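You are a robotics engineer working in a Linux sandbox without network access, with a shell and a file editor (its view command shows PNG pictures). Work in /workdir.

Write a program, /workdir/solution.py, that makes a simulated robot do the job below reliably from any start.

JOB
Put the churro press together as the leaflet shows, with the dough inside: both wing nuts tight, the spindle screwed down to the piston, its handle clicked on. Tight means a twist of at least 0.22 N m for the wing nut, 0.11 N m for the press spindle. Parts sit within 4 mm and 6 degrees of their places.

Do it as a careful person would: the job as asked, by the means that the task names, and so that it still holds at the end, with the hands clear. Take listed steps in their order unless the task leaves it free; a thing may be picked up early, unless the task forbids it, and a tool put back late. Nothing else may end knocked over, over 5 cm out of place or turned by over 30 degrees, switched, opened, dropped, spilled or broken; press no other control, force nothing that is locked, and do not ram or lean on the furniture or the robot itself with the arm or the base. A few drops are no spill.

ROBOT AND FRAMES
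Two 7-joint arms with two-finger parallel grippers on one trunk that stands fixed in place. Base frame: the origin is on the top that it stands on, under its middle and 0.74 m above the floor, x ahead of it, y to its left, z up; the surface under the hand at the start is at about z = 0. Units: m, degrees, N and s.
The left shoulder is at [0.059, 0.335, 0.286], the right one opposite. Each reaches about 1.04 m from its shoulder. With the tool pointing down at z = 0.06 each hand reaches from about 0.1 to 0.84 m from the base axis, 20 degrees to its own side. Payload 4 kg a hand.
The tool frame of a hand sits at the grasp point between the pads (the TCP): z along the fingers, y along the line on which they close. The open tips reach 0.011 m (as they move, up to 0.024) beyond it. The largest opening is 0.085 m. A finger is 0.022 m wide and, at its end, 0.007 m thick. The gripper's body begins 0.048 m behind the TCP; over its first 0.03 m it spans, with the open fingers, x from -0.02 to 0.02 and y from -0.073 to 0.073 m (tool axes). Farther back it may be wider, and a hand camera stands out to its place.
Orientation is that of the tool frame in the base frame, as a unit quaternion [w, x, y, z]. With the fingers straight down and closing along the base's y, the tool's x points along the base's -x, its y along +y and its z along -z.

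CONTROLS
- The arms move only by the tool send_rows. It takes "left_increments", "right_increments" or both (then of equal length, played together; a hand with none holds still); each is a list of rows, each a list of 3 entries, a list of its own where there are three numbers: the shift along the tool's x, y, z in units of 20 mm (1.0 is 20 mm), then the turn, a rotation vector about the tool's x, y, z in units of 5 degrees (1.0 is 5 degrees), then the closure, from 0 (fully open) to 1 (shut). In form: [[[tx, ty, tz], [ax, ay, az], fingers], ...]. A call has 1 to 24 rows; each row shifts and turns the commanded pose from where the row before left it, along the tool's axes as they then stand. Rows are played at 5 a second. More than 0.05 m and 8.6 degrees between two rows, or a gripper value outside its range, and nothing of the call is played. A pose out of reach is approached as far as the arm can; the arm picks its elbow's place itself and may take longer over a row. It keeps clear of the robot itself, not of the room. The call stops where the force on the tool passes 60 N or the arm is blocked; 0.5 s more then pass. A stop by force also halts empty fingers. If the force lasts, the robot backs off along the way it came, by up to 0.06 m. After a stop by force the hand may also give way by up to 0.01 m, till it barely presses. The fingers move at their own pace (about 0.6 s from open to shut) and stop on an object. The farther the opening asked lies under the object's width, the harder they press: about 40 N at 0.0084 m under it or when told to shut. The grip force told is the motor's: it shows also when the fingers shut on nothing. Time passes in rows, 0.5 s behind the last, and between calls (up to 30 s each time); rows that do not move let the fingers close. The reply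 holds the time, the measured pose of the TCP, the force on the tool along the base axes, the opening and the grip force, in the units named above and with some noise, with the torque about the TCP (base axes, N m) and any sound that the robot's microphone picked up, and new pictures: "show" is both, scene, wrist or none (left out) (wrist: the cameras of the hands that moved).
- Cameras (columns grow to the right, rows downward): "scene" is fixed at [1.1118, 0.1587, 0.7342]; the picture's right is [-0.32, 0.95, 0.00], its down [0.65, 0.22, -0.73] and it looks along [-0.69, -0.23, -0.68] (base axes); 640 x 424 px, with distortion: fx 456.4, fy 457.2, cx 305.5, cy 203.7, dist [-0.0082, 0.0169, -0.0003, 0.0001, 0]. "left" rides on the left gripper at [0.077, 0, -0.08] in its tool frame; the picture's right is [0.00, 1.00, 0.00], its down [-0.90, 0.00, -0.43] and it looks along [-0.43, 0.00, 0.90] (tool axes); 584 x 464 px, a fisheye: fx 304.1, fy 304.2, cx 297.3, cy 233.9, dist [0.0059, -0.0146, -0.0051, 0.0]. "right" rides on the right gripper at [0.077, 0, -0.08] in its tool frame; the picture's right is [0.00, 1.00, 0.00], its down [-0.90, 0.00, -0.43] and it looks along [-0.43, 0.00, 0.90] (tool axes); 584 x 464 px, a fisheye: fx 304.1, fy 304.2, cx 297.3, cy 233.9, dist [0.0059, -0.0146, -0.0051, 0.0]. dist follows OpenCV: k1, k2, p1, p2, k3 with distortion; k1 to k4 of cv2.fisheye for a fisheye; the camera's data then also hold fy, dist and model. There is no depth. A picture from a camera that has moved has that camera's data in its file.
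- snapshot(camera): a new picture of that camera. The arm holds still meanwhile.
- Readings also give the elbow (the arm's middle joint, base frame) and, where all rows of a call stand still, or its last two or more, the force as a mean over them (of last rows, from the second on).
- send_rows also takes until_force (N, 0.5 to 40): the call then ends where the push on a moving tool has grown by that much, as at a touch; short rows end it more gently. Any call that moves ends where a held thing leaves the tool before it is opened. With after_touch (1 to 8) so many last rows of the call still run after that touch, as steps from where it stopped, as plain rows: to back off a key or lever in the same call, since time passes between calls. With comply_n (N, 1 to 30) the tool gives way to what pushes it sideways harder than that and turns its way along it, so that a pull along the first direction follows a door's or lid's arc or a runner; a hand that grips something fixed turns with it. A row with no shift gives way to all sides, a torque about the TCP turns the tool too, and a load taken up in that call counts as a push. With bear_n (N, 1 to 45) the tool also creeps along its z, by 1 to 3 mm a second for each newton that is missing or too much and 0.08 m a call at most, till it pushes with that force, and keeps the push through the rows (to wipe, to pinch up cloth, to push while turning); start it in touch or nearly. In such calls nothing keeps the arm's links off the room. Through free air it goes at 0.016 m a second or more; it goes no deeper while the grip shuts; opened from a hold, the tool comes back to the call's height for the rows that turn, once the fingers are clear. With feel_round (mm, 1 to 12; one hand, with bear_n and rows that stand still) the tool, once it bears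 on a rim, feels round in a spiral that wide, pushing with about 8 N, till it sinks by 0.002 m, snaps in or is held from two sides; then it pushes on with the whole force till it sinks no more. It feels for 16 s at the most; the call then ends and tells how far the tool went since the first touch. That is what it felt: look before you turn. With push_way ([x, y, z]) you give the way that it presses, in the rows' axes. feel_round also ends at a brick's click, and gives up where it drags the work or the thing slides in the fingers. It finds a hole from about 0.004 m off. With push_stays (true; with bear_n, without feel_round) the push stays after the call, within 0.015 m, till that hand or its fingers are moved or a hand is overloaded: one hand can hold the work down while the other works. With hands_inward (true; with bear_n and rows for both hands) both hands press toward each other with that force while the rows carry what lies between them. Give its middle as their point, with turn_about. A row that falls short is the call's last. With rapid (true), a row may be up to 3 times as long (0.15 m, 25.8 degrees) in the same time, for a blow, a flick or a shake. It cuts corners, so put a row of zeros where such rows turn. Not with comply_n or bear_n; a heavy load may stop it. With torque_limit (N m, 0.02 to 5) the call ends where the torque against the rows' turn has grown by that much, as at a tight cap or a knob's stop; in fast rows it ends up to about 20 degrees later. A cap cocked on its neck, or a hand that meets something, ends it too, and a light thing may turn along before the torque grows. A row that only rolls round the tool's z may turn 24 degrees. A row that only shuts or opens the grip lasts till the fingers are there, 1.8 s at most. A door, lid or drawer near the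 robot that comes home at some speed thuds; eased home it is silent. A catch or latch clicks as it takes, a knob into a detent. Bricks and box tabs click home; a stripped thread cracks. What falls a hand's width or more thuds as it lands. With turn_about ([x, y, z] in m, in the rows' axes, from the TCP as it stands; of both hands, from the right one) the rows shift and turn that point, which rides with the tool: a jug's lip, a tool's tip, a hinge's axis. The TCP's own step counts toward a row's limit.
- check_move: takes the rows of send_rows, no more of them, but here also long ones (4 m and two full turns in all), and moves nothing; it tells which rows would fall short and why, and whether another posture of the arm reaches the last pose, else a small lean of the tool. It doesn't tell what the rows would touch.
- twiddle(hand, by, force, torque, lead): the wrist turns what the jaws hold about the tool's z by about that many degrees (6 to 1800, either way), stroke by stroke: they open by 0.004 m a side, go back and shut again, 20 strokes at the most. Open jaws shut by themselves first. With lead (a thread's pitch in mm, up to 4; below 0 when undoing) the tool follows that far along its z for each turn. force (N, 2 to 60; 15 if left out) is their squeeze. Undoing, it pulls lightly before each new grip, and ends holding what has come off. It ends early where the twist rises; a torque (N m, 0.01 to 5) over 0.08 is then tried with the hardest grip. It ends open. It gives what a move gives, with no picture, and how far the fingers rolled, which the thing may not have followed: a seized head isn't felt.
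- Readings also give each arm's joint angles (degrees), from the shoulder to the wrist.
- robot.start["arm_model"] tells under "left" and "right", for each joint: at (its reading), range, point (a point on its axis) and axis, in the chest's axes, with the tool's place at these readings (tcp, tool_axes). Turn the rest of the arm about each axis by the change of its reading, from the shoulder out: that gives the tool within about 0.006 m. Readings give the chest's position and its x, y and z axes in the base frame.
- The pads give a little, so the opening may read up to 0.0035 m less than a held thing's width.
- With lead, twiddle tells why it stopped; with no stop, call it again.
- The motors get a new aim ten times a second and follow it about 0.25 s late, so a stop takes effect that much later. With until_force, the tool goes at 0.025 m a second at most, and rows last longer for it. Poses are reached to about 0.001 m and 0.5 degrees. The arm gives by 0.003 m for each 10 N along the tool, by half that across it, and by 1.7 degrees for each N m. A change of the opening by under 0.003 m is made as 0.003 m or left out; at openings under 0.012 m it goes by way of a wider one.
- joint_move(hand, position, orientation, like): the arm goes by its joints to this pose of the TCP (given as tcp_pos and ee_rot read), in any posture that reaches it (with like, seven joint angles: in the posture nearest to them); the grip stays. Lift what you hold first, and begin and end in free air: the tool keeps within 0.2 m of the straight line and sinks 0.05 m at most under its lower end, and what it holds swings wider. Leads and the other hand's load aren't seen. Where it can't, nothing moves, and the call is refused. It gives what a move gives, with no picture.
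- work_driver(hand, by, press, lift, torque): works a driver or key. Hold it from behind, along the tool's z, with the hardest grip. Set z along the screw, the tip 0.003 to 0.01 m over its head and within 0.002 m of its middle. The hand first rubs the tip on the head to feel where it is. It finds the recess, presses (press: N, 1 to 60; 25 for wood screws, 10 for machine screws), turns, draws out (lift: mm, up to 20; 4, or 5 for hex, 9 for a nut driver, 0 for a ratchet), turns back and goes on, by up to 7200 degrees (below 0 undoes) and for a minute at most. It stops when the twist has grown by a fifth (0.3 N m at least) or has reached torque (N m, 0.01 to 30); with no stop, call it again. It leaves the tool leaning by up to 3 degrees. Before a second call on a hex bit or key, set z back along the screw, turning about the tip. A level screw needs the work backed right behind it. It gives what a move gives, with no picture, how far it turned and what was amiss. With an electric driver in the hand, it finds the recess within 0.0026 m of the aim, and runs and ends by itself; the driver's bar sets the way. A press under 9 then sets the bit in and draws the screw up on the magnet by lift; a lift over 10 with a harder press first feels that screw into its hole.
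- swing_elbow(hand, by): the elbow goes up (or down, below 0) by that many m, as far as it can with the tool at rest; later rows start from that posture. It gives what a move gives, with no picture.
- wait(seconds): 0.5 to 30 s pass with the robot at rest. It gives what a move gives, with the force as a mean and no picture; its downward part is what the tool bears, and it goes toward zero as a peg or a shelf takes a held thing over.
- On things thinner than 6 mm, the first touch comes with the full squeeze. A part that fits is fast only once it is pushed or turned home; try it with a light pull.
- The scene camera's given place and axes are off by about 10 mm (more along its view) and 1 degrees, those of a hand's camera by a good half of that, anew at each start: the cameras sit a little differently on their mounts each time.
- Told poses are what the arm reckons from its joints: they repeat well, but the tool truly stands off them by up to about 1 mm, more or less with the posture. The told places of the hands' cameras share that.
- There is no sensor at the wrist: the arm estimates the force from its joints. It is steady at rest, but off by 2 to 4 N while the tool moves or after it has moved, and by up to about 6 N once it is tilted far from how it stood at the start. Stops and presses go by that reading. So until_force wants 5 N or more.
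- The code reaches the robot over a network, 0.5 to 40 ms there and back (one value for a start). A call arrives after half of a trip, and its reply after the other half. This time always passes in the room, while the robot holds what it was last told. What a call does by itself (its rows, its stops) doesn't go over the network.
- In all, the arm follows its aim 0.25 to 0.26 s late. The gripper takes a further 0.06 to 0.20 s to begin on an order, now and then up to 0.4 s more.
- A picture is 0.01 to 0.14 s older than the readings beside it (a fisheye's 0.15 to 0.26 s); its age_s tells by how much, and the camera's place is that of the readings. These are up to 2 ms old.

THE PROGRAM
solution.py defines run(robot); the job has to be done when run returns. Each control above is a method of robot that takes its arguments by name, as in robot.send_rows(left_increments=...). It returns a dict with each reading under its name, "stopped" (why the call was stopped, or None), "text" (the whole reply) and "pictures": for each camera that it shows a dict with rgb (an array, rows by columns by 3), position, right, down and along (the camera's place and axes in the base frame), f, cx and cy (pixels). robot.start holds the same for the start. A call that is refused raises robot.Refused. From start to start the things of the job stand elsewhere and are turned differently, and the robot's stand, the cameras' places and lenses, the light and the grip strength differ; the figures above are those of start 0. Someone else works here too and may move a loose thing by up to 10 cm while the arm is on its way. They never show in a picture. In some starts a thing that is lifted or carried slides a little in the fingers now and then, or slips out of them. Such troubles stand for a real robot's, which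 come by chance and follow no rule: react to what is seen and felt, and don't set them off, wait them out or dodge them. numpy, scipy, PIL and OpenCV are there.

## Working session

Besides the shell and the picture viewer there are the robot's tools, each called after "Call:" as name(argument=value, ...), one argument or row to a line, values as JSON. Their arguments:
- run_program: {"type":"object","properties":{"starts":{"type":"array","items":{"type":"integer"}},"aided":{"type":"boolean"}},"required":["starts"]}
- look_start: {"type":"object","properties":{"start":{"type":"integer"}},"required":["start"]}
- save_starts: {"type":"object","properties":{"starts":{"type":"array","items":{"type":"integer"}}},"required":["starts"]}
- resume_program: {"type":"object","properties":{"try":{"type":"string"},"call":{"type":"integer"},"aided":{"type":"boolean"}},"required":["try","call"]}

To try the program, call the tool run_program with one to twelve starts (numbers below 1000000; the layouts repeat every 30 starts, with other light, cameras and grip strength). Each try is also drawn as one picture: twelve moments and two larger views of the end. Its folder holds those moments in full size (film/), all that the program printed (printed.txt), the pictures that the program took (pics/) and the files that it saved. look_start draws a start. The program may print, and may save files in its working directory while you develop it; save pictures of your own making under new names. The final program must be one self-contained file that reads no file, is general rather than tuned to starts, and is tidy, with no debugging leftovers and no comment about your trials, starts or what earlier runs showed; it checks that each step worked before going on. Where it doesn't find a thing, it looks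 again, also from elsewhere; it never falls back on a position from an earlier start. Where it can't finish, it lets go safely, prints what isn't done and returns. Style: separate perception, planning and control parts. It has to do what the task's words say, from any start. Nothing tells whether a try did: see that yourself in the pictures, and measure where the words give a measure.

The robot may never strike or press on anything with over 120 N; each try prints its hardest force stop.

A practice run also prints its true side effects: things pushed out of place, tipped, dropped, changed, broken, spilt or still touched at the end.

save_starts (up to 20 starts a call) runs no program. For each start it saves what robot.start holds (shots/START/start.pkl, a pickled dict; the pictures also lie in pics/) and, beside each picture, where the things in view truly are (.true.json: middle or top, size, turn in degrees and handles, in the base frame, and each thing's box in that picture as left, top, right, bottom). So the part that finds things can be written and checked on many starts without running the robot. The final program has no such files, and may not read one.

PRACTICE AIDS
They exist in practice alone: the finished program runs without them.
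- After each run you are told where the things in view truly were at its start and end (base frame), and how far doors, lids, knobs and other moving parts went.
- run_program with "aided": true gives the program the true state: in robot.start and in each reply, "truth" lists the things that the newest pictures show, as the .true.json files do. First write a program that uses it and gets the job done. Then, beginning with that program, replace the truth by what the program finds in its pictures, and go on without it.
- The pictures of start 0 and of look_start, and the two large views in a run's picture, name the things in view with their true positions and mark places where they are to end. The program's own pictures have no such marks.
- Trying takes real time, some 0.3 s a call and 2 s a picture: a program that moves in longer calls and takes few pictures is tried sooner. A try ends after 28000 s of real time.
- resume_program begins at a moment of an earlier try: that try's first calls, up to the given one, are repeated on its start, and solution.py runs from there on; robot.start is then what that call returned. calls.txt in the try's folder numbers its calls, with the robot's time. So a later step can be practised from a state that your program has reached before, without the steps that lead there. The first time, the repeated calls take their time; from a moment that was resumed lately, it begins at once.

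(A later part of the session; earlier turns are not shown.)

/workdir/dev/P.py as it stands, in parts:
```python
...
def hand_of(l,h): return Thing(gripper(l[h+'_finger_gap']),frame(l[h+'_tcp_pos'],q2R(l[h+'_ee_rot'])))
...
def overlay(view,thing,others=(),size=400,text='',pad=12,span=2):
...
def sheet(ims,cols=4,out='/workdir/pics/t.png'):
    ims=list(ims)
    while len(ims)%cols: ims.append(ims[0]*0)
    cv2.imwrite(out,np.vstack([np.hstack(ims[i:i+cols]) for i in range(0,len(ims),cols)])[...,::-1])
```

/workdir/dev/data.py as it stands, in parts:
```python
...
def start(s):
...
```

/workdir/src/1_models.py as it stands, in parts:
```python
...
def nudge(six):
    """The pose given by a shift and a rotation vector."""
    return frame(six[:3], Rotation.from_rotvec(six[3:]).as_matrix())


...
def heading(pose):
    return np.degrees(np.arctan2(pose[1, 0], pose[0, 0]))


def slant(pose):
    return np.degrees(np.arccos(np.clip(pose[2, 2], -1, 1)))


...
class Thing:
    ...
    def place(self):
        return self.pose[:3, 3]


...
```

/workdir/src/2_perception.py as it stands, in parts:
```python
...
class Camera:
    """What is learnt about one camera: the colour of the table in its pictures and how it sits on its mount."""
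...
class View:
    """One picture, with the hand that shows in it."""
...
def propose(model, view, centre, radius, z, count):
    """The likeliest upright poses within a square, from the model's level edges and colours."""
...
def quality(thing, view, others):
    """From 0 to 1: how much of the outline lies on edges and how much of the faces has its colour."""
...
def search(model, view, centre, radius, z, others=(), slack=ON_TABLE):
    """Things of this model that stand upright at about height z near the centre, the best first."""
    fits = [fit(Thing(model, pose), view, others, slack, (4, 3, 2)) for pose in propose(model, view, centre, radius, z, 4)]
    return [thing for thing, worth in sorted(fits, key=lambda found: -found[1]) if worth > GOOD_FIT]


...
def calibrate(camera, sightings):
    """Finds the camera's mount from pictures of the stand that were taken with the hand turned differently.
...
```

```bash
cd /workdir; cat src/2_perception.py; cat dev/P.py dev/data.py dev/t1.py
```

```text
# ======================================================================================================
# Perception
# ======================================================================================================

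# Each colour is a range of brightness, of red over green and of yellow over blue (logarithms, the table is 0).
COLOURS = {
    "red": ((-3, 0.3), (0.3, 3), (-0.1, 1.2)),
    "brass": ((-2.5, 0.6), (0, 0.6), (0.38, 5)),
    "cream": ((-1.0, 0.7), (0, 0.2), (0.11, 0.45)),
    "pale": ((-0.75, 0.8), (-0.12, 0.05), (-0.17, -0.02)),
    "black": ((-4, -0.75), (-0.4, 0.15), (-0.4, 0.15)),
    "tray": ((-1.0, 0), (-0.3, -0.08), (-0.38, -0.14)),
}
GOOD_FIT = 0.45

# How far a fit may move a thing along and turn it about its own axes (m, radians).
ON_TABLE = np.array([0.01, 0.01, 0.0015, 0.004, 0.004, 0.2])
ON_PRESS = np.array([0.004, 0.004, 0.001, 0.004, 0.004, 0.05])
LOOSELY = np.array([0.006, 0.006, 0.006, 0.08, 0.08, 0.2])
MOUNT = np.array([0.006, 0.006, 0.006, 0.012, 0.012, 0.012])


class Camera:
    """What is learnt about one camera: the colour of the table in its pictures and how it sits on its mount."""

    def __init__(self, picture):
        pixels = np.log(picture["rgb"][::4, ::4].reshape(-1, 3) + 1.0)
        light = pixels.mean(1)
        pixels = pixels[(light >= np.percentile(light, 75)) & (light <= np.percentile(light, 97))]
        warmth = pixels[:, 0] - pixels[:, 2]
        low, high = np.percentile(warmth, [45, 90])
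        self.white = np.exp(np.median(pixels[(warmth >= low) & (warmth <= high)], 0))
        self.mount = np.eye(4)


class View:
    """One picture, with the hand that shows in it."""

    def __init__(self, picture, camera, hand=None):
        self.picture, self.camera, self.hand = picture, camera, hand
        self.told = frame(picture["position"], np.stack([picture[k] for k in ("right", "down", "along")], 1))
        self.image = ((picture["rgb"] + 1.0) / camera.white).astype(np.float32)

    @property
    def eye(self):
        return (self.told @ self.camera.mount)[:3, 3]

    def project(self, points, mount=None):
        lens, k = self.picture, self.picture["dist"]
        pose = self.told @ (self.camera.mount if mount is None else mount)
        x, y, z = np.moveaxis(carry(inv(pose), points), -1, 0)
        if lens["model"] == "fisheye":
            radius = np.maximum(np.hypot(x, y), 1e-9)
            angle = np.arctan2(radius, z)
            scale = angle * np.polyval([*k[::-1], 1], angle ** 2) / radius
        else:
            z = np.maximum(z, 1e-3)
            scale = np.polyval([k[4], k[1], k[0], 1], np.minimum((x * x + y * y) / (z * z), 2)) / z
        return np.stack([lens["cx"] + lens["f"] * x * scale, lens["cy"] + lens["fy"] * y * scale], -1)

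    def frames(self, pixels):
        size = np.array(self.image.shape[1::-1])
        return (np.abs(pixels - size / 2) < size / 2 - 6).all(-1) & (norm(pixels - size / 2, axis=-1) < 0.55 * size[0])

    def shows(self, points, others=()):
        """Which points lie in the picture with neither the hand nor another thing before them."""
        free = self.frames(self.project(points))
        for thing in [*others, self.hand] if self.hand else others:
            free &= ~hides(thing, points, self.eye, 0.7 * MM)
        return free

    def sample(self, pixels, image=None):
        pixels = np.clip(pixels, -50, 2000).astype(np.float32)
        return cv2.remap(self.image if image is None else image, pixels[..., 0], pixels[..., 1], cv2.INTER_LINEAR,
                         borderMode=cv2.BORDER_REPLICATE)

    def top_view(self, grid, z):
        """The picture as it would look from straight above if everything in it lay at height z."""
        pixels = self.project(np.dstack([grid, np.full(grid.shape[:2], z)]))
        inside = self.frames(pixels)
        step = np.median(norm(np.diff(pixels, axis=0), axis=2)[inside[1:]]) if inside[1:].any() else 1
        return self.sample(pixels, cv2.GaussianBlur(self.image, (0, 0), max(0.5, 0.4 * step))), inside


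def hides(thing, points, eye, grow):
    to_own = inv(thing.pose)
    start = carry(to_own, points)
    way = carry(to_own, eye) - start
    return np.any([shape.stops(start, way, grow) for shape in thing.model.shapes], 0)


def has_colour(image, colour):
    """1 where the image has that colour, else 0. "busy" is the restless look of knurled steel."""
    if colour == "busy":
        grey = image.mean(-1)
        mean, square = cv2.blur(grey, (5, 5)), cv2.blur(grey * grey, (5, 5))
        return ((square - mean * mean > (0.1 * mean) ** 2) & (image[..., 0] < 1.25 * image[..., 2])).astype(np.float32)
    red, green, blue = np.moveaxis(np.log(np.maximum(image, 1e-3)), -1, 0)
    values = ((red + green + blue) / 3, red - green, (red + green) / 2 - blue)
    return np.all([(v > low) & (v < high) for v, (low, high) in zip(values, COLOURS[colour])], 0).astype(np.float32)


def square_grid(centre, radius, step):
    line_up = np.arange(-round(radius / step), round(radius / step) + 1) * step
    return np.stack(np.meshgrid(centre[0] + line_up, centre[1] + line_up, indexing="ij"), -1)


def edge_directions(image):
    """The direction of the edge at each pixel as cosine and sine of twice its angle, faded where it is weak."""
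    along_x, along_y = (cv2.Sobel(np.sqrt(image), cv2.CV_32F, dx, dy) / 8 for dx, dy in ((0, 1), (1, 0)))
    xx, yy, xy = (along_x ** 2).sum(2), (along_y ** 2).sum(2), (along_x * along_y).sum(2)
    strength = xx + yy + 0.03 ** 2
    return (xx - yy) / strength, 2 * xy / strength


def propose(model, view, centre, radius, z, count):
    """The likeliest upright poses within a square, from the model's level edges and colours."""
    step = max(1.5 * MM, 0.012 * max(norm(shape.lines("t")[0][0][0, :2]) for shape in model.shapes) * 2.2)
    rim = int(0.115 / step)
    grid = square_grid(centre, radius + rim * step, step)
    size = len(grid) - 2 * rim
    edges, paints = [], []
    for shape in model.shapes:
        lines = shape.lines([letter for letter in shape.edges if letter in "tb"])
        if lines or shape.colour:
            image, inside = view.top_view(grid, z + shape.top)
            cosine, sine = (channel * inside for channel in edge_directions(image))
            edges += [(cosine, sine, point, tangent) for points, tangents in lines
                      for point, tangent in zip(points[::2], tangents[::2])]
            if shape.colour:
                paint = has_colour(image, shape.colour) * inside
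                paints += [(paint, point) for point in shape.face()]
    best, best_yaw = np.full((size, size), -np.inf), np.zeros((size, size))
    for yaw in [0] if model.is_round else range(0, 180, 4):
        spin = turn("z", yaw)[:2, :2]

        def window(channel, point):
            i, j = rim + np.rint(spin @ point[:2] / step).astype(int)
            return channel[i:i + size, j:j + size]

        score = np.zeros((size, size), np.float32)
        for cosine, sine, point, tangent in edges:
            angle = 2 * (np.arctan2(tangent[1], tangent[0]) + np.radians(yaw))
            score -= window(cosine, point) * float(np.cos(angle) / len(edges))
            score -= window(sine, point) * float(np.sin(angle) / len(edges))
        for paint, point in paints:
            score += window(paint, point) / len(paints)
        best_yaw[score > best] = yaw
        best = np.maximum(best, score)
    poses, near = [], int(0.012 / step)
    for _ in range(count):
        i, j = np.unravel_index(np.argmax(best), best.shape)
        poses.append(shift(*grid[rim + i, rim + j], z) @ turn("z", best_yaw[i, j]))
        best[max(0, i - near):i + near + 1, max(0, j - near):j + near + 1] = -np.inf
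    return poses


@dataclass
class Trace:
    """Points of a model's outline and the edges of one picture that they are paired with."""
    view: View
    points: np.ndarray
    pixels: np.ndarray
    normals: np.ndarray
    weights: np.ndarray

    def misses(self, pose, mount=None):
        return ((self.view.project(carry(pose, self.points), mount) - self.pixels) * self.normals).sum(1)


def trace(thing, view, others, span):
    """Looks for an edge within span pixels across each visible point of the thing's outline."""
    eye = carry(inv(thing.pose), view.eye)
    lines = [found for shape in thing.model.shapes for found in shape.lines(shape.edges, eye)]
    points, tangents = (np.vstack(column) for column in zip(*lines))
    world = carry(thing.pose, points)
    seen = view.shows(world, others) & ~hides(thing, world, view.eye, -0.3 * MM)
    points, tangents = points[seen], tangents[seen]
    if len(points) == 0:
        return Trace(view, points, np.zeros((0, 2)), np.zeros((0, 2)), np.zeros(0))
    pixels = view.project(carry(thing.pose, points))
    along = view.project(carry(thing.pose, points + 1e-4 * tangents)) - pixels
    along /= norm(along, axis=1, keepdims=True) + 1e-12
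    normals = along[:, ::-1] * (-1, 1)
    steps = np.arange(-span - 2, span + 2.01, 0.25)
    across = pixels[:, None] + normals[:, None] * steps[:, None]
    profile = sum(view.sample(across + k * along[:, None]) for k in (-1, 0, 1)) / 3
    slope = 4 * norm(gaussian_filter1d(profile, 2.4, axis=1, order=1), axis=2)
    slope /= np.sqrt(profile.mean((1, 2)))[:, None]
    peak = (slope >= np.roll(slope, 1, 1)) & (slope > np.roll(slope, -1, 1)) & (np.abs(steps) <= span)
    pick = np.argmax(peak * np.sqrt(slope) * np.exp(-0.85 * (steps / span) ** 2), 1).clip(1, len(steps) - 2)
    rows = np.arange(len(points))
    before, top, after = (slope[rows, pick + k] for k in (-1, 0, 1))
    offset = steps[pick] + 0.25 * np.clip(0.5 * (before - after) / (before - 2 * top + after - 1e-9), -1, 1)
    weights = np.clip((top - 0.025) / 0.06, 0, 1) * peak[rows, pick]
    return Trace(view, points, pixels + normals * offset[:, None], normals, weights)


def solve(misses, weights, slack, values, tolerance):
    """Robust least squares; slack tells how far each value is expected to stray from zero.

    Neighbouring edge points share their errors, so together they count only as a few dozen would.
    """
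    for _ in range(3):
        miss = misses(values)
        slope = np.stack([(misses(values + 1e-5 * unit) - miss) / 1e-5 for unit in np.eye(len(values))], 1)
        trust = weights / (1 + (miss / tolerance) ** 2) * 400 / max(len(miss), 40)
        firmness = 1 / np.maximum(slack, 1e-6) ** 2
        values = values - np.linalg.solve(slope.T * trust @ slope + np.diag(firmness),
                                          slope.T * trust @ miss + firmness * values)
    return values


def quality(thing, view, others):
    """From 0 to 1: how much of the outline lies on edges and how much of the faces has its colour."""
    found = trace(thing, view, others, 2)
    if len(found.points) < 20:
        return 0.0
    outline = np.mean((np.abs(found.misses(thing.pose)) < 1.1) * np.minimum(1, 3 * found.weights))
    shares = []
    for shape in thing.model.shapes:
        if shape.colour in COLOURS:
            face = carry(thing.pose, shape.face())
            face = face[view.shows(face, others) & ~hides(thing, face, view.eye, -0.3 * MM)]
            if len(face):
                shares += list(has_colour(view.sample(view.project(face)[None]), shape.colour)[0])
    return outline * min(1, 0.2 + np.mean(shares)) if shares else outline


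def fit(thing, view, others, slack, spans=(6, 3, 2)):
    """Moves the thing's outline onto the picture's edges. Gives the moved thing and the quality of the fit."""
    slack, values, moved = slack * [1, 1, 1, 1, 1, not thing.model.is_round], np.zeros(6), thing
    for span in spans:
        found = trace(moved, view, others, span)
        if len(found.points) < 20:
            return thing, 0.0
        values = solve(lambda v: found.misses(thing.pose @ nudge(v)), found.weights, slack, values, span / 4)
        moved = Thing(thing.model, thing.pose @ nudge(values))
    return moved, quality(moved, view, others)


def search(model, view, centre, radius, z, others=(), slack=ON_TABLE):
    """Things of this model that stand upright at about height z near the centre, the best first."""
    fits = [fit(Thing(model, pose), view, others, slack, (4, 3, 2)) for pose in propose(model, view, centre, radius, z, 4)]
    return [thing for thing, worth in sorted(fits, key=lambda found: -found[1]) if worth > GOOD_FIT]


def patches(views, colour, centre, radius):
    """Middles and areas of the patches of one colour on the table, the largest first."""
    step = 5 * MM
    grid = square_grid(centre, radius, step)
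    votes, seen = 0, 0
    for view in views:
        image, inside = view.top_view(grid, TRAY_FLOOR)
        if view.hand:
            inside &= ~hides(view.hand, np.insert(grid.reshape(-1, 2), 2, 0, 1), view.eye, 0).reshape(inside.shape)
        votes, seen = votes + has_colour(image, colour) * inside, seen + inside
    mask = cv2.morphologyEx((votes > 0.45 * seen).astype(np.uint8), cv2.MORPH_OPEN, np.ones((3, 3)))
    _, _, stats, middles = cv2.connectedComponentsWithStats(mask)
    found = [(grid[0, 0] + step * middle[::-1], area * step ** 2) for middle, area in zip(middles[1:], stats[1:, 4])]
    return sorted(found, key=lambda patch: -patch[1])


def calibrate(camera, sightings):
    """Finds the camera's mount from pictures of the stand that were taken with the hand turned differently.

    Each sighting is a view and the stand as fitted to that view alone. Gives the stand and the worst quality.
    """
    traces = [trace(stand, view, (), 2) for view, stand in sightings]
    guess = at_height(upright(sightings[-1][1].pose), 0)
    for index, (_, stand) in enumerate(sightings):
        if abs(wrap(heading(stand.pose) - heading(guess))) > 90:
            traces[index].points = carry(turn("z", 180), traces[index].points)
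    slack, values = np.r_[0.02, 0.02, 0.0005, 0.002, 0.002, 0.1, MOUNT], np.zeros(12)
    for tolerance in (20, 3, 0.7, 0.5, 0.5):
        values = solve(lambda v: np.concatenate([t.misses(guess @ nudge(v[:6]), nudge(v[6:])) for t in traces]),
                       4 * np.concatenate([t.weights for t in traces]), slack, values, tolerance)
        stand, camera.mount = Thing(STAND, guess @ nudge(values[:6])), nudge(values[6:])
        if tolerance < 3:
            traces = [trace(stand, view, (), 2) for view, _ in sightings]
    return stand, min(quality(stand, view, ()) for view, _ in sightings)
"""loads the sources for offline use, with drawing helpers"""
import pickle,glob,sys,time,types
src=''.join(open(f).read() for f in sorted(glob.glob('/workdir/src/[1-5]_*.py')))
exec(compile(src,'sol','exec'),globals())
def q2R(q): return Rotation.from_quat([q[1],q[2],q[3],q[0]]).as_matrix()
def hand_of(l,h): return Thing(gripper(l[h+'_finger_gap']),frame(l[h+'_tcp_pos'],q2R(l[h+'_ee_rot'])))
MODELS=dict(stand=STAND,nozzle=NOZZLE,barrel=BARREL,dough=DOUGH,piston=PISTON,crossbar=CROSSBAR,nut=NUT,spindle=SPINDLE,handle=HANDLE)
def overlay(view,thing,others=(),size=400,text='',pad=12,span=2):
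    t=trace(thing,view,others,span); uv=view.project(carry(thing.pose,t.points)) if len(t.points) else view.project(thing.place[None])
    c=(uv.min(0)+uv.max(0))/2; half=max(uv.max(0)-uv.min(0))/2+pad; s=size/2/half
    A=np.array([[-s,0,size/2+s*c[0]],[0,-s,size/2+s*c[1]]])
    im=cv2.warpAffine(view.image,A,(size,size),flags=cv2.INTER_CUBIC); im=(215*np.clip(im,0,1.25)**.75).astype('u1')
    if len(t.points):
        ok=(abs(t.misses(thing.pose))<1.1)&(t.weights>.15)
        for p,o in zip(uv@A[:,:2].T+A[:,2],ok): cv2.circle(im,(int(p[0]*16),int(p[1]*16)),20,(0,255,0) if o else (255,0,255),-1,cv2.LINE_AA,4)
    cv2.putText(im,text,(3,14),0,.45,(255,255,0),1,cv2.LINE_AA); return im
def sheet(ims,cols=4,out='/workdir/pics/t.png'):
    ims=list(ims)
    while len(ims)%cols: ims.append(ims[0]*0)
    cv2.imwrite(out,np.vstack([np.hstack(ims[i:i+cols]) for i in range(0,len(ims),cols)])[...,::-1])
import pickle,json,glob,numpy as np
NAMES={'churro press stand':'stand','star nozzle':'nozzle','press barrel':'barrel','churro dough plug':'dough','press piston':'piston','press crossbar':'crossbar','wing nut':'nut','press spindle':'spindle','press handle':'handle','churro press tray':'tray','leaflet':'leaflet'}
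def start(s):
    d=pickle.load(open(f'/workdir/shots/{s}/start.pkl','rb')); T={}
    for c in ('scene','left','right'):
        t=json.load(open(glob.glob(f'/workdir/shots/{s}/pics/*{c}.true.json')[0])); T[c]=t['things'] if isinstance(t,dict) else t
    allt={}
    for c in T:
        for t in T[c]: allt[(t['name'],tuple(t['centre']))]=t
    return d,[dict(t,name=NAMES[t['name']]) for t in allt.values()]
from P import *; import data
# trays, stand and parts from the start pictures
ims=[]; t0=time.time()
for s in range(0,30):
    d,T=data.start(s); V={c:View(p,Camera(p),hand_of(d,c) if c!='scene' else None) for c,p in d['pictures'].items()}
    o=f'{s:2d}'
    for col,nm in (('tray','tray'),('red','stand')):
        f=patches(V.values(),col,(0.45,0),0.5)[:3]
        o+=f' {col}: '+' '.join(f"{min(norm(c-t['centre'][:2]) for t in T if t['name']==nm)*1e3:.0f}/{a*1e4:.0f}" for c,a in f)
    print(o)
```

View /workdir/start0/pics/000_scene.png

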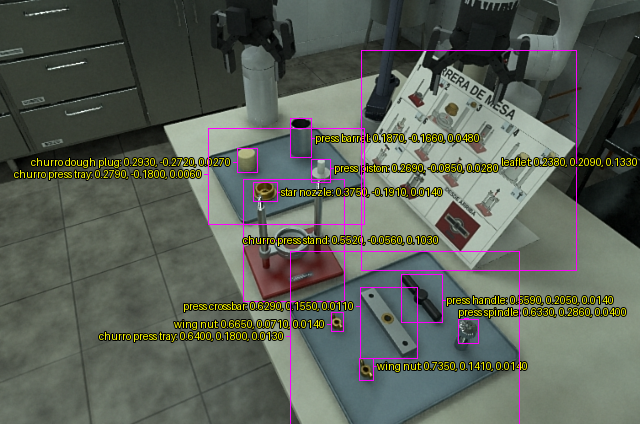

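```bash
cd /workdir; for r in runs/005* runs/006* runs/007* runs/008* runs/009* runs/010* runs/011* runs/015* runs/017*; do echo $r: $(ls $r | tr '\n' ' '); done; cat dev/base.py; cat solution.py | head -80; python -c "
import json;t=json.load(open('shots/3/pics/000_scene.true.json'));print(json.dumps(t)[:3000])"
```

```text
runs/005_start3: barrel_-30_65.pkl barrel_-30_90.pkl calls.txt crossbar_0_30.pkl crossbar_0_45.pkl crossbar_0_65.pkl crossbar_0_90.pkl film film.png handle_0_30.pkl handle_0_45.pkl handle_0_65.pkl handle_0_90.pkl nozzle_10_40.pkl nozzle_10_65.pkl nozzle_10_90.pkl nut_-30_30.pkl nut_-30_45.pkl nut_-30_65.pkl nut_-30_90.pkl pics piston_-60_40.pkl piston_-60_65.pkl piston_-60_90.pkl plug_10_40.pkl plug_10_65.pkl plug_10_90.pkl printed.txt ring_6_50.pkl ring_6_65.pkl solution.py spindle_0_30.pkl spindle_0_45.pkl spindle_0_65.pkl spindle_0_90.pkl stand_0_40.pkl stand_0_65.pkl stand_0_90.pkl
runs/006_start3: calls.txt film film.png fing2.pkl fing3.pkl fing4.pkl grip0.pkl grip1.pkl grip2.pkl grip3.pkl grip4.pkl pics printed.txt solution.py spin_150_55.pkl spin_60_45.pkl stand_-45_50.pkl stand_-90_65.pkl stand_0_65.pkl stand_45_55.pkl stand_90_65.pkl trayA2_-120_60.pkl trayA2_-30_65.pkl trayA2_60_50.pkl trayA_-120_60.pkl trayA_-60_65.pkl trayA_0_50.pkl trayA_60_65.pkl trayB_0_65.pkl trayB_120_65.pkl trayB_150_55.pkl trayB_60_65.pkl
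runs/007_start3: barrel_done.pkl barrel_held.pkl barrel_over.pkl barrel_pre.pkl calls.txt dough_done.pkl dough_held.pkl dough_over.pkl dough_pre.pkl film film.png nozzle_done.pkl nozzle_held.pkl nozzle_over.pkl nozzle_pre.pkl pics piston_done.pkl piston_held.pkl piston_over.pkl piston_pre.pkl printed.txt solution.py
runs/008_start3: barrel_done.pkl barrel_held.pkl barrel_over.pkl barrel_pre.pkl calls.txt dough_done.pkl dough_held.pkl dough_over.pkl dough_pre.pkl film film.png nozzle_done.pkl nozzle_held.pkl nozzle_over.pkl nozzle_pre.pkl pics piston_done.pkl piston_held.pkl piston_over.pkl piston_pre.pkl printed.txt solution.py
runs/009_start3: calls.txt dough_done.pkl dough_grip.pkl dough_held.pkl dough_over.pkl film film.png pics piston_done.pkl piston_over.pkl printed.txt solution.py
runs/010_start3: calls.txt dough_done.pkl dough_over.pkl film film.png pics piston_done.pkl piston_over.pkl printed.txt solution.py
runs/011_start3: bar_done.pkl bar_down.pkl bar_held.pkl bar_over.pkl bar_pre.pkl calls.txt film film.png nut_down.pkl nut_held.pkl nut_over.pkl nut_pre.pkl pics printed.txt solution.py
runs/015_start3: calls.txt film film.png nut_done.pkl nut_down.pkl nut_over.pkl pics printed.txt solution.py spin_down.pkl spin_held.pkl spin_over.pkl spin_pre.pkl
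runs/017_start3: calls.txt film film.png han_down.pkl han_held.pkl han_over.pkl han_pre.pkl han_pushed.pkl pics pin0.pkl pin1.pkl printed.txt solution.py
import numpy as np, cv2, pickle
from scipy.spatial.transform import Rotation as Rot
def q2R(q): return Rot.from_quat([q[1],q[2],q[3],q[0]]).as_matrix()
def R2q(R):
    q=Rot.from_matrix(R).as_quat(); return [float(q[3]),float(q[0]),float(q[1]),float(q[2])]
def down(yaw):
    a=np.radians(yaw); c,s=np.cos(a),np.sin(a)
    return np.array([[-c,-s,0],[-s,c,0],[0,0,-1.]])
CAMP=np.array([0.077,0,-0.08]); CAMR=np.array([[0,1,0],[-0.903,0,-0.4296],[-0.4296,0,0.903]]).T
def look(campos,target,downhint):
    z=np.array(target,float)-campos; z/=np.linalg.norm(z)
    y=np.array(downhint,float); y-=z*(y@z); y/=np.linalg.norm(y); x=np.cross(y,z)
    R=np.stack([x,y,z],1)@CAMR.T
    R=Rot.from_matrix(R).as_matrix()
    return np.array(campos)-R@CAMP,R
class Bot:
    def __init__(s,robot):
        s.r=robot; s.last=robot.start; s.g={'left':0.,'right':0.}; s.n=0
    def pose(s,h): return np.array(s.last[h+'_tcp_pos']),q2R(s.last[h+'_ee_rot'])
    def rows(s,h,rows,**k):
        s.last=s.r.send_rows(**{h+'_increments':rows},**k); return s.last
    def move(s,h,p=None,R=None,g=None,step=0.04,astep=8,**k):
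        p0,R0=s.pose(h)
        p=p0 if p is None else np.array(p,float); R=R0 if R is None else R
        if g is not None: s.g[h]=g
        rv=Rot.from_matrix(R0.T@R).as_rotvec()
        n=int(max(1,np.ceil(np.linalg.norm(p-p0)/step),np.ceil(np.degrees(np.linalg.norm(rv))/astep)))
        rows=[]
        for i in range(n):
            Ri=R0@Rot.from_rotvec(rv*i/n).as_matrix()
            rows.append([(Ri.T@(p-p0)/n/0.02).tolist(),(np.degrees(rv)/n/5).tolist(),s.g[h]])
        for i in range(0,n,24):
            s.rows(h,rows[i:i+24],**k)
            if s.last['stopped']: print('stopped',s.last['stopped']); break
        return s.last
    def jmove(s,h,p,R,**k):
        s.last=s.r.joint_move(hand=h,position=[float(x) for x in p],orientation=R2q(R),**k); return s.last
    def snap(s,c,name=None):
        r=s.r.snapshot(camera=c); pic=r['pictures'][c]
        if name: pickle.dump(dict(pic=pic,last={k:v for k,v in s.last.items() if k!='pictures'},truth=r.get('truth')),open(name+'.pkl','wb'))
        return pic
    def say(s,h,tag=''):
        l=s.last; print(tag,h,l[h+'_tcp_pos'],l[h+'_ee_rot'],'F',l[h+'_contact_force'],'T',l[h+'_torque'],'gap',l[h+'_finger_gap'],l[h+'_grasp_force'],'J',l[h+'_joint angles'],l['stopped'])
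def thing(r,name,k=0):
    return [t for t in r['truth'] if t['name']==name][k]
def tip(gap): return 0.011-0.044+np.sqrt(0.0575**2-(gap/2-0.0055)**2)
def clo(gap): return float(np.clip(1-gap/0.0855,0,1))
Z=[[0,0,0],[0,0,0]]
def grip(b,h,g,n=1):
    b.g[h]=g; b.rows(h,[Z+[g]]*n)
def fine(b,h,p,R,n=3):
    for i in range(n):
        b.move(h,p,R)
        q,Q=b.pose(h); e=(q-p)*1e3; a=np.degrees(Rot.from_matrix(R.T@Q).as_rotvec())
        print('   fine',np.round(e,2),np.round(a,2))
        if np.linalg.norm(e)<0.3 and np.linalg.norm(a)<0.4: break
def tr(b,*names):
    for t in b.r.snapshot(camera='scene')['truth']:
        if any(n in t['name'] for n in names): print('     T',t['name'],t['centre'],t['yaw'],t['tilt'],t['foot_top_z'],t['size'],{k:v for k,v in t.items() if k not in 'name centre yaw tilt foot_top_z size box'.split()})
def extra(b):
    import re
    print('   |',' | '.join(l for l in b.last['text'].split('\n') if not re.match(r'(left_|right_|chest|time_s)',l)))
def yaw_of(b,h):
    R=b.pose(h)[1]; return round(np.degrees(np.arctan2(-R[1,0],-R[0,0])),1)
def state(b,h,tag,name,snap=False,zmin=0.1):
    l=b.last; T=b.r.snapshot(camera=h)['truth'] if snap else l.get('truth',[])
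    s=''
    for t in T:
        if any(n in t['name'] for n in name.split('|')) and t['centre'][2]>zmin: s+=f" {t['name'][-6:]} {t['centre'][:2]} {t['yaw']} {t['tilt']} {t['foot_top_z']}"
    snd=[x for x in l['text'].split('\n') if 'ound' in x or 'crack' in x or 'click' in x]
    print(tag,yaw_of(b,h),l[h+'_tcp_pos'],'J7',l[h+'_joint angles'][6],'F',l[h+'_contact_force'],'T',l[h+'_torque'][2],'gap',l[h+'_finger_gap'],s,(l['stopped'] or '')[:70],snd)
    return l[h+'_torque'][2]
import numpy as np, cv2, pickle
from scipy.spatial.transform import Rotation as Rot
def q2R(q): return Rot.from_quat([q[1],q[2],q[3],q[0]]).as_matrix()
def R2q(R):
    q=Rot.from_matrix(R).as_quat(); return [float(q[3]),float(q[0]),float(q[1]),float(q[2])]
def down(yaw):
    a=np.radians(yaw); c,s=np.cos(a),np.sin(a)
    return np.array([[-c,-s,0],[-s,c,0],[0,0,-1.]])
CAMP=np.array([0.077,0,-0.08]); CAMR=np.array([[0,1,0],[-0.903,0,-0.4296],[-0.4296,0,0.903]]).T
def look(campos,target,downhint):
    z=np.array(target,float)-campos; z/=np.linalg.norm(z)
    y=np.array(downhint,float); y-=z*(y@z); y/=np.linalg.norm(y); x=np.cross(y,z)
    R=np.stack([x,y,z],1)@CAMR.T
    R=Rot.from_matrix(R).as_matrix()
    return np.array(campos)-R@CAMP,R
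class Bot:
    def __init__(s,robot):
        s.r=robot; s.last=robot.start; s.g={'left':0.,'right':0.}; s.n=0
    def pose(s,h): return np.array(s.last[h+'_tcp_pos']),q2R(s.last[h+'_ee_rot'])
    def rows(s,h,rows,**k):
        s.last=s.r.send_rows(**{h+'_increments':rows},**k); return s.last
    def move(s,h,p=None,R=None,g=None,step=0.04,astep=8,**k):
        p0,R0=s.pose(h)
        p=p0 if p is None else np.array(p,float); R=R0 if R is None else R
        if g is not None: s.g[h]=g
        rv=Rot.from_matrix(R0.T@R).as_rotvec()
        n=int(max(1,np.ceil(np.linalg.norm(p-p0)/step),np.ceil(np.degrees(np.linalg.norm(rv))/astep)))
        rows=[]
        for i in range(n):
            Ri=R0@Rot.from_rotvec(rv*i/n).as_matrix()
            rows.append([(Ri.T@(p-p0)/n/0.02).tolist(),(np.degrees(rv)/n/5).tolist(),s.g[h]])
        for i in range(0,n,24):
            s.rows(h,rows[i:i+24],**k)
            if s.last['stopped']: print('stopped',s.last['stopped']); break
        return s.last
    def jmove(s,h,p,R,**k):
        s.last=s.r.joint_move(hand=h,position=[float(x) for x in p],orientation=R2q(R),**k); return s.last
    def snap(s,c,name=None):
        r=s.r.snapshot(camera=c); pic=r['pictures'][c]
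        if name: pickle.dump(dict(pic=pic,last={k:v for k,v in s.last.items() if k!='pictures'},truth=r.get('truth')),open(name+'.pkl','wb'))
        return pic
    def say(s,h,tag=''):
        l=s.last; print(tag,h,l[h+'_tcp_pos'],l[h+'_ee_rot'],'F',l[h+'_contact_force'],'T',l[h+'_torque'],'gap',l[h+'_finger_gap'],l[h+'_grasp_force'],'J',l[h+'_joint angles'],l['stopped'])
def thing(r,name,k=0):
    return [t for t in r['truth'] if t['name']==name][k]
def tip(gap): return 0.011-0.044+np.sqrt(0.0575**2-(gap/2-0.0055)**2)
def clo(gap): return float(np.clip(1-gap/0.0855,0,1))
Z=[[0,0,0],[0,0,0]]
def grip(b,h,g,n=1):
    b.g[h]=g; b.rows(h,[Z+[g]]*n)
def fine(b,h,p,R,n=3):
    for i in range(n):
        b.move(h,p,R)
        q,Q=b.pose(h); e=(q-p)*1e3; a=np.degrees(Rot.from_matrix(R.T@Q).as_rotvec())
        print('   fine',np.round(e,2),np.round(a,2))
        if np.linalg.norm(e)<0.3 and np.linalg.norm(a)<0.4: break
def tr(b,*names):
    for t in b.r.snapshot(camera='scene')['truth']:
        if any(n in t['name'] for n in names): print('     T',t['name'],t['centre'],t['yaw'],t['tilt'],t['foot_top_z'],t['size'],{k:v for k,v in t.items() if k not in 'name centre yaw tilt foot_top_z size box'.split()})
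def extra(b):
    import re
    print('   |',' | '.join(l for l in b.last['text'].split('\n') if not re.match(r'(left_|right_|chest|time_s)',l)))
def yaw_of(b,h):
    R=b.pose(h)[1]; return round(np.degrees(np.arctan2(-R[1,0],-R[0,0])),1)
def state(b,h,tag,name,snap=False,zmin=0.1):
    l=b.last; T=b.r.snapshot(camera=h)['truth'] if snap else l.get('truth',[])
    s=''
    for t in T:
        if any(n in t['name'] for n in name.split('|')) and t['centre'][2]>zmin: s+=f" {t['name'][-6:]} {t['centre'][:2]} {t['yaw']} {t['tilt']} {t['foot_top_z']}"
    snd=[x for x in l['text'].split('\n') if 'ound' in x or 'crack' in x or 'click' in x]
    print(tag,yaw_of(b,h),l[h+'_tcp_pos'],'J7',l[h+'_joint angles'][6],'F',l[h+'_contact_force'],'T',l[h+'_torque'][2],'gap',l[h+'_finger_gap'],s,(l['stopped'] or '')[:70],snd)
    return l[h+'_torque'][2]
import time
def run(robot):
    b=Bot(robot)
    def chk(h,pts,tag):
        p,R=b.pose(h); rows=[]
        for q,Q in pts:
            q=np.array(q,float); rows.append([(R.T@(q-p)/0.02).tolist(),(np.degrees(Rot.from_matrix(R.T@Q).as_rotvec())/5).tolist(),0]); p,R=q,Q
        t=time.time()
{"time_s": 0.0, "things": [{"name": "churro press stand", "centre": [0.541, 0.035, 0.103], "size": [0.17, 0.14, 0.205], "yaw": 96.0, "tilt": 0, "foot_top_z": [0.0, 0.205], "box": [264, 142, 369, 277]}, {"name": "star nozzle", "centre": [0.6, -0.17, 0.014], "size": [0.055, 0.055, 0.02], "yaw": 90.0, "tilt": 0, "foot_top_z": [0.004, 0.024], "box": [233, 164, 258, 186]}, {"name": "press barrel", "centre": [0.45, -0.285, 0.048], "size": [0.055, 0.055, 0.088], "yaw": 90.0, "tilt": 0, "foot_top_z": [0.004, 0.092], "box": [268, 87, 293, 131]}, {"name": "churro dough plug", "centre": [0.6, -0.285, 0.027], "size": [0.044, 0.044, 0.045], "yaw": 90.0, "tilt": 0, "foot_top_z":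 [0.004, 0.049], "box": [213, 125, 235, 151]}, {"name": "press piston", "centre": [0.45, -0.17, 0.028], "size": [0.046, 0.046, 0.048], "yaw": 90.0, "tilt": 0, "foot_top_z": [0.004, 0.052], "box": [295, 135, 316, 160]}, {"name": "press crossbar", "centre": [0.54, 0.256, 0.011], "size": [0.14, 0.03, 0.014], "yaw": 88.0, "tilt": 0, "foot_top_z": [0.004, 0.018], "box": [351, 281, 410, 356]}, {"name": "wing nut", "centre": [0.624, 0.219, 0.014], "size": [0.038, 0.017, 0.02], "yaw": 88.0, "tilt": 0, "foot_top_z": [0.004, 0.024], "box": [321, 310, 333, 329]}, {"name": "wing nut", "centre": [0.627, 0.319, 0.014], "size": [0.038, 0.017, 0.02], "yaw": 88.0, "tilt": 0, "foot_top_z": [0.004, 0.024], "box": [351, 359, 364, 381]}, {"name": "press spindle", "centre": [0.453, 0.354, 0.04], "size": [0.03, 0.03, 0.072], "yaw": 88.0, "tilt": 0, "foot_top_z": [0.004, 0.076], "box": [450, 317, 470, 339]}, {"name": "press handle", "centre": [0.455, 0.244, 0.014], "size": [0.11, 0.024, 0.02], "yaw": 88.0, "tilt": 0, "foot_top_z": [0.004, 0.024], "box": [394, 264, 435, 316]}, {"name": "churro press tray", "centre": [0.525, -0.23, 0.006], "size": [0.27, 0.32, 0.012], "yaw": 90.0, "tilt": 0, "foot_top_z": [0.0, 0.012], "box": [180, 93, 352, 214]}, {"name": "churro press tray", "centre": [0.531, 0.281, 0.013], "size": [0.27, 0.32, 0.026], "yaw": 88.0, "tilt": 0, "foot_top_z": [0.0, 0.026], "box": [279, 237, 512, 426]}, {"name": "leaflet", "centre": [0.226, -0.044, 0.133], "size": [0.42, 0.193, 0.265], "yaw": 90.0, "tilt": 0, "foot_top_z": [0.0, 0.265], "box": [333, -4, 545, 233]}]}
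```

```bash
cd /workdir/dev; cat > t2.py <<'E'
from P import *; import data
def load(f,cams={}):
    d=pickle.load(open('/workdir/runs/'+f,'rb')); p=d['pic']; l=d['last']
    h=min(SIDES,key=lambda h:norm(np.array(l[h+'_tcp_pos'])-p['position']))
    return d,p,l,h
st,T=data.start(3); CAM={c:Camera(p) for c,p in st['pictures'].items()}
def view(f):
    d,p,l,h=load(f); return View(p,CAM[h],hand_of(l,h)),h,d
if __name__=='__main__':
    S=[];ims=[]
    for f in sorted(glob.glob('/workdir/runs/006_start3/stand_*.pkl')):
        v,h,d=view(f[14:]); t0=time.time()
        r=search(STAND,v,(0.55,0.03),0.05,0,slack=np.array([.02,.02,.015,.03,.03,.2]))
        print(f,h,v.hand.place.round(3),[(t.place.round(4),round(heading(t.pose),1),round(quality(t,v,()),2)) for t in r],round(time.time()-t0,2))
        if r: S.append((v,r[0])); ims.append(overlay(v,r[0]))
    t0=time.time(); s,q=calibrate(CAM[h],S); m=CAM[h].mount
    print(s.place,heading(s.pose),slant(s.pose),q,m[:3,3]*1e3,Rotation.from_matrix(m[:3,:3]).as_rotvec()*1e3,time.time()-t0)
    ims=[overlay(v,s,size=500,text='%.2f'%quality(s,v,())) for v,_ in S]
    sheet(ims,3)
E
python t2.py
```

```text
/workdir/runs/006_start3/stand_-45_50.pkl right [0.522 0.054 0.27 ] [(array([ 0.5358,  0.0389, -0.0023]), np.float64(95.3), np.float32(0.94))] 0.23
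/workdir/runs/006_start3/stand_-90_65.pkl right [0.541 0.039 0.274] [(array([ 5.40e-01,  4.29e-02, -1.00e-04]), np.float64(95.6), np.float32(0.93))] 0.22
/workdir/runs/006_start3/stand_0_65.pkl right [0.537 0.034 0.275] [(array([ 0.5348,  0.0331, -0.0007]), np.float64(95.7), np.float32(0.93))] 0.22
/workdir/runs/006_start3/stand_45_55.pkl right [0.527 0.021 0.272] [(array([ 0.5392,  0.0283, -0.002 ]), np.float64(95.5), np.float32(0.91))] 0.22
/workdir/runs/006_start3/stand_90_65.pkl right [0.535 0.027 0.274] [(array([ 0.5421,  0.0276, -0.0014]), np.float64(95.3), np.float32(0.91))] 0.22
[ 5.42387345e-01  3.53482017e-02 -6.82760538e-05] 95.66033077637697 0.16254223488574873 0.9045208 [-1.56700974  5.87207246  2.43189437] [-3.27341541 10.85037477  2.44992229] 0.1558225154876709
```

View /workdir/pics/t.png

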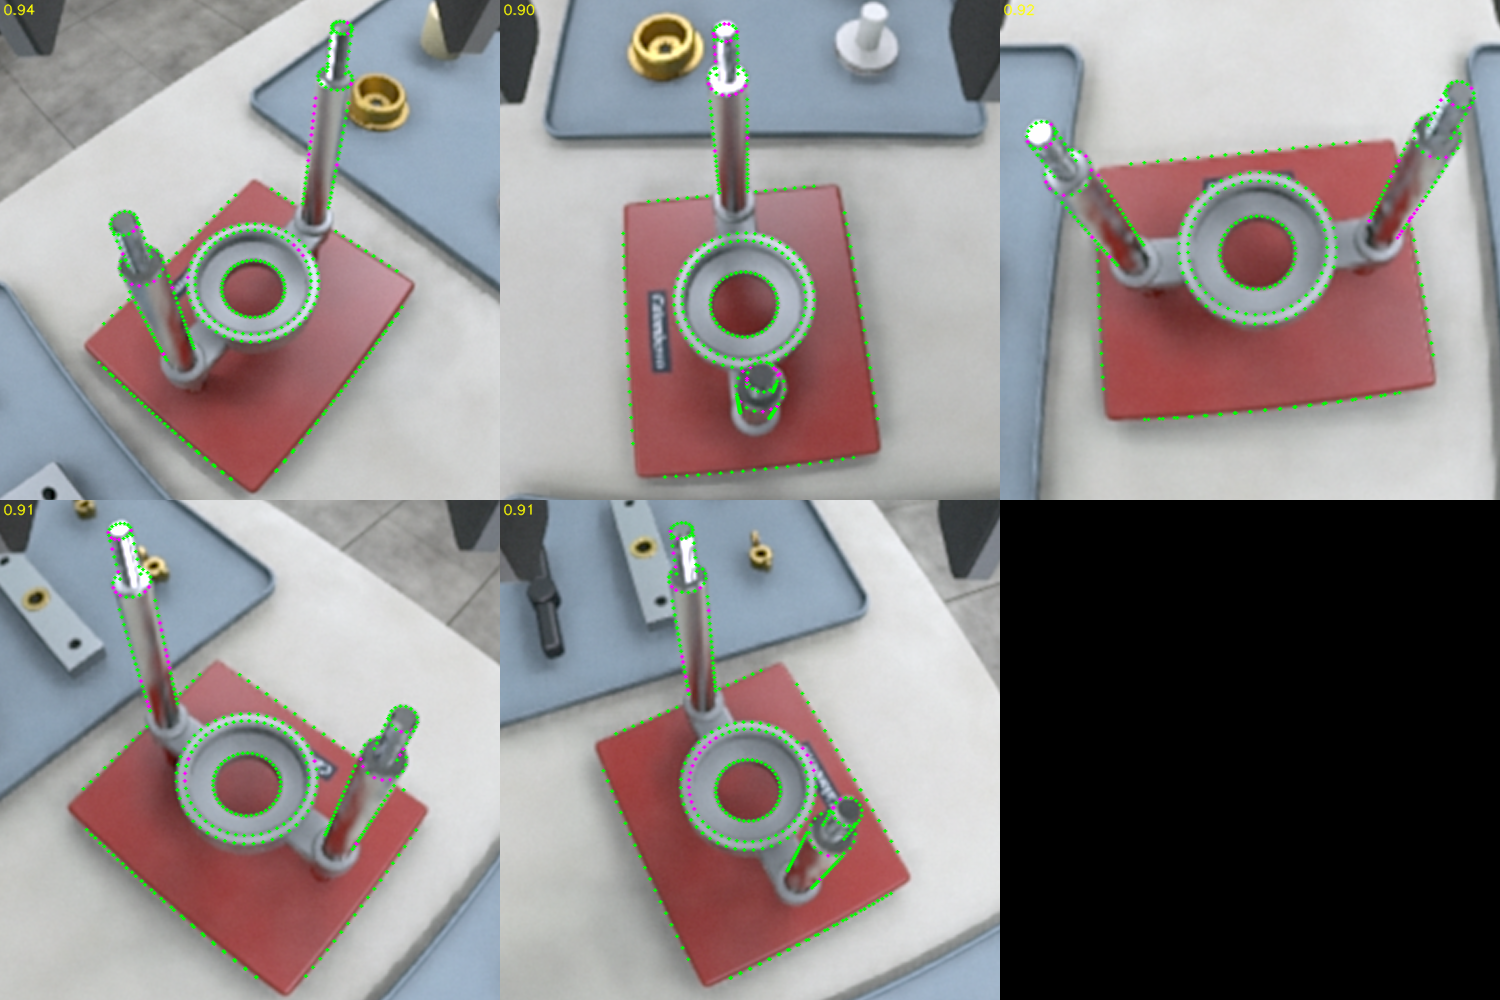

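```bash
cd /workdir/dev; cat > t3.py <<'E'
from t2 import *
import t2
CAM['right'].mount=nudge(np.array([-1.4,5.7,2.2,-4.1,9.4,4.5])*1e-3); CAM['left'].mount=nudge(np.array([-2.4,1.2,-7.6,4.6,10.8,-9.2])*1e-3)
def truth(d,name):
    return [t for t in (d['truth'] or []) if data.NAMES[t['name']]==name]
if __name__=='__main__':
  ims=[]
  for f in sorted(glob.glob('/workdir/runs/006_start3/tray*.pkl')):
    v,h,d=view(f[14:]); print(f[25:],h,v.hand.place.round(3),v.eye.round(3))
    names=['nozzle','barrel','dough','piston'] if 'trayA' in f else ['crossbar','nut','spindle','handle']
    c=(0.525,-0.23) if 'trayA' in f else (0.531,0.281)
    for n in names:
        t0=time.time(); m=MODELS[n]
        fits=[fit(Thing(m,p),v,(),ON_TABLE,(4,3,2)) for p in propose(m,v,c,0.2,TRAY_FLOOR,4)]
        tr=truth(d,n)
        print('   ',n,len(tr),' '.join(f"[{min([norm(t.place[:2]-x['centre'][:2]) for x in tr]+[.999])*1e3:.1f} q{q:.2f}]" for t,q in fits),round(time.time()-t0,2))
        t,q=max(fits,key=lambda x:x[1]); ims.append(overlay(v,t,size=200,text='%s %.2f'%(n,q)))
  sheet(ims,8)
E
python t3.py
```

```text
trayA2_-120_60.pkl right [ 0.6   -0.218  0.094] [ 0.638 -0.151  0.168]Traceback (most recent call last):
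  File "/workdir/dev/t3.py", line 15, in <module>
    tr=truth(d,n)
  File "/workdir/dev/t3.py", line 5, in truth
    return [t for t in (d['truth'] or []) if data.NAMES[t['name']]==name]
                                             ~~~~~~~~~~^^^^^^^^^^^
KeyError: 'burger press plunger'
```

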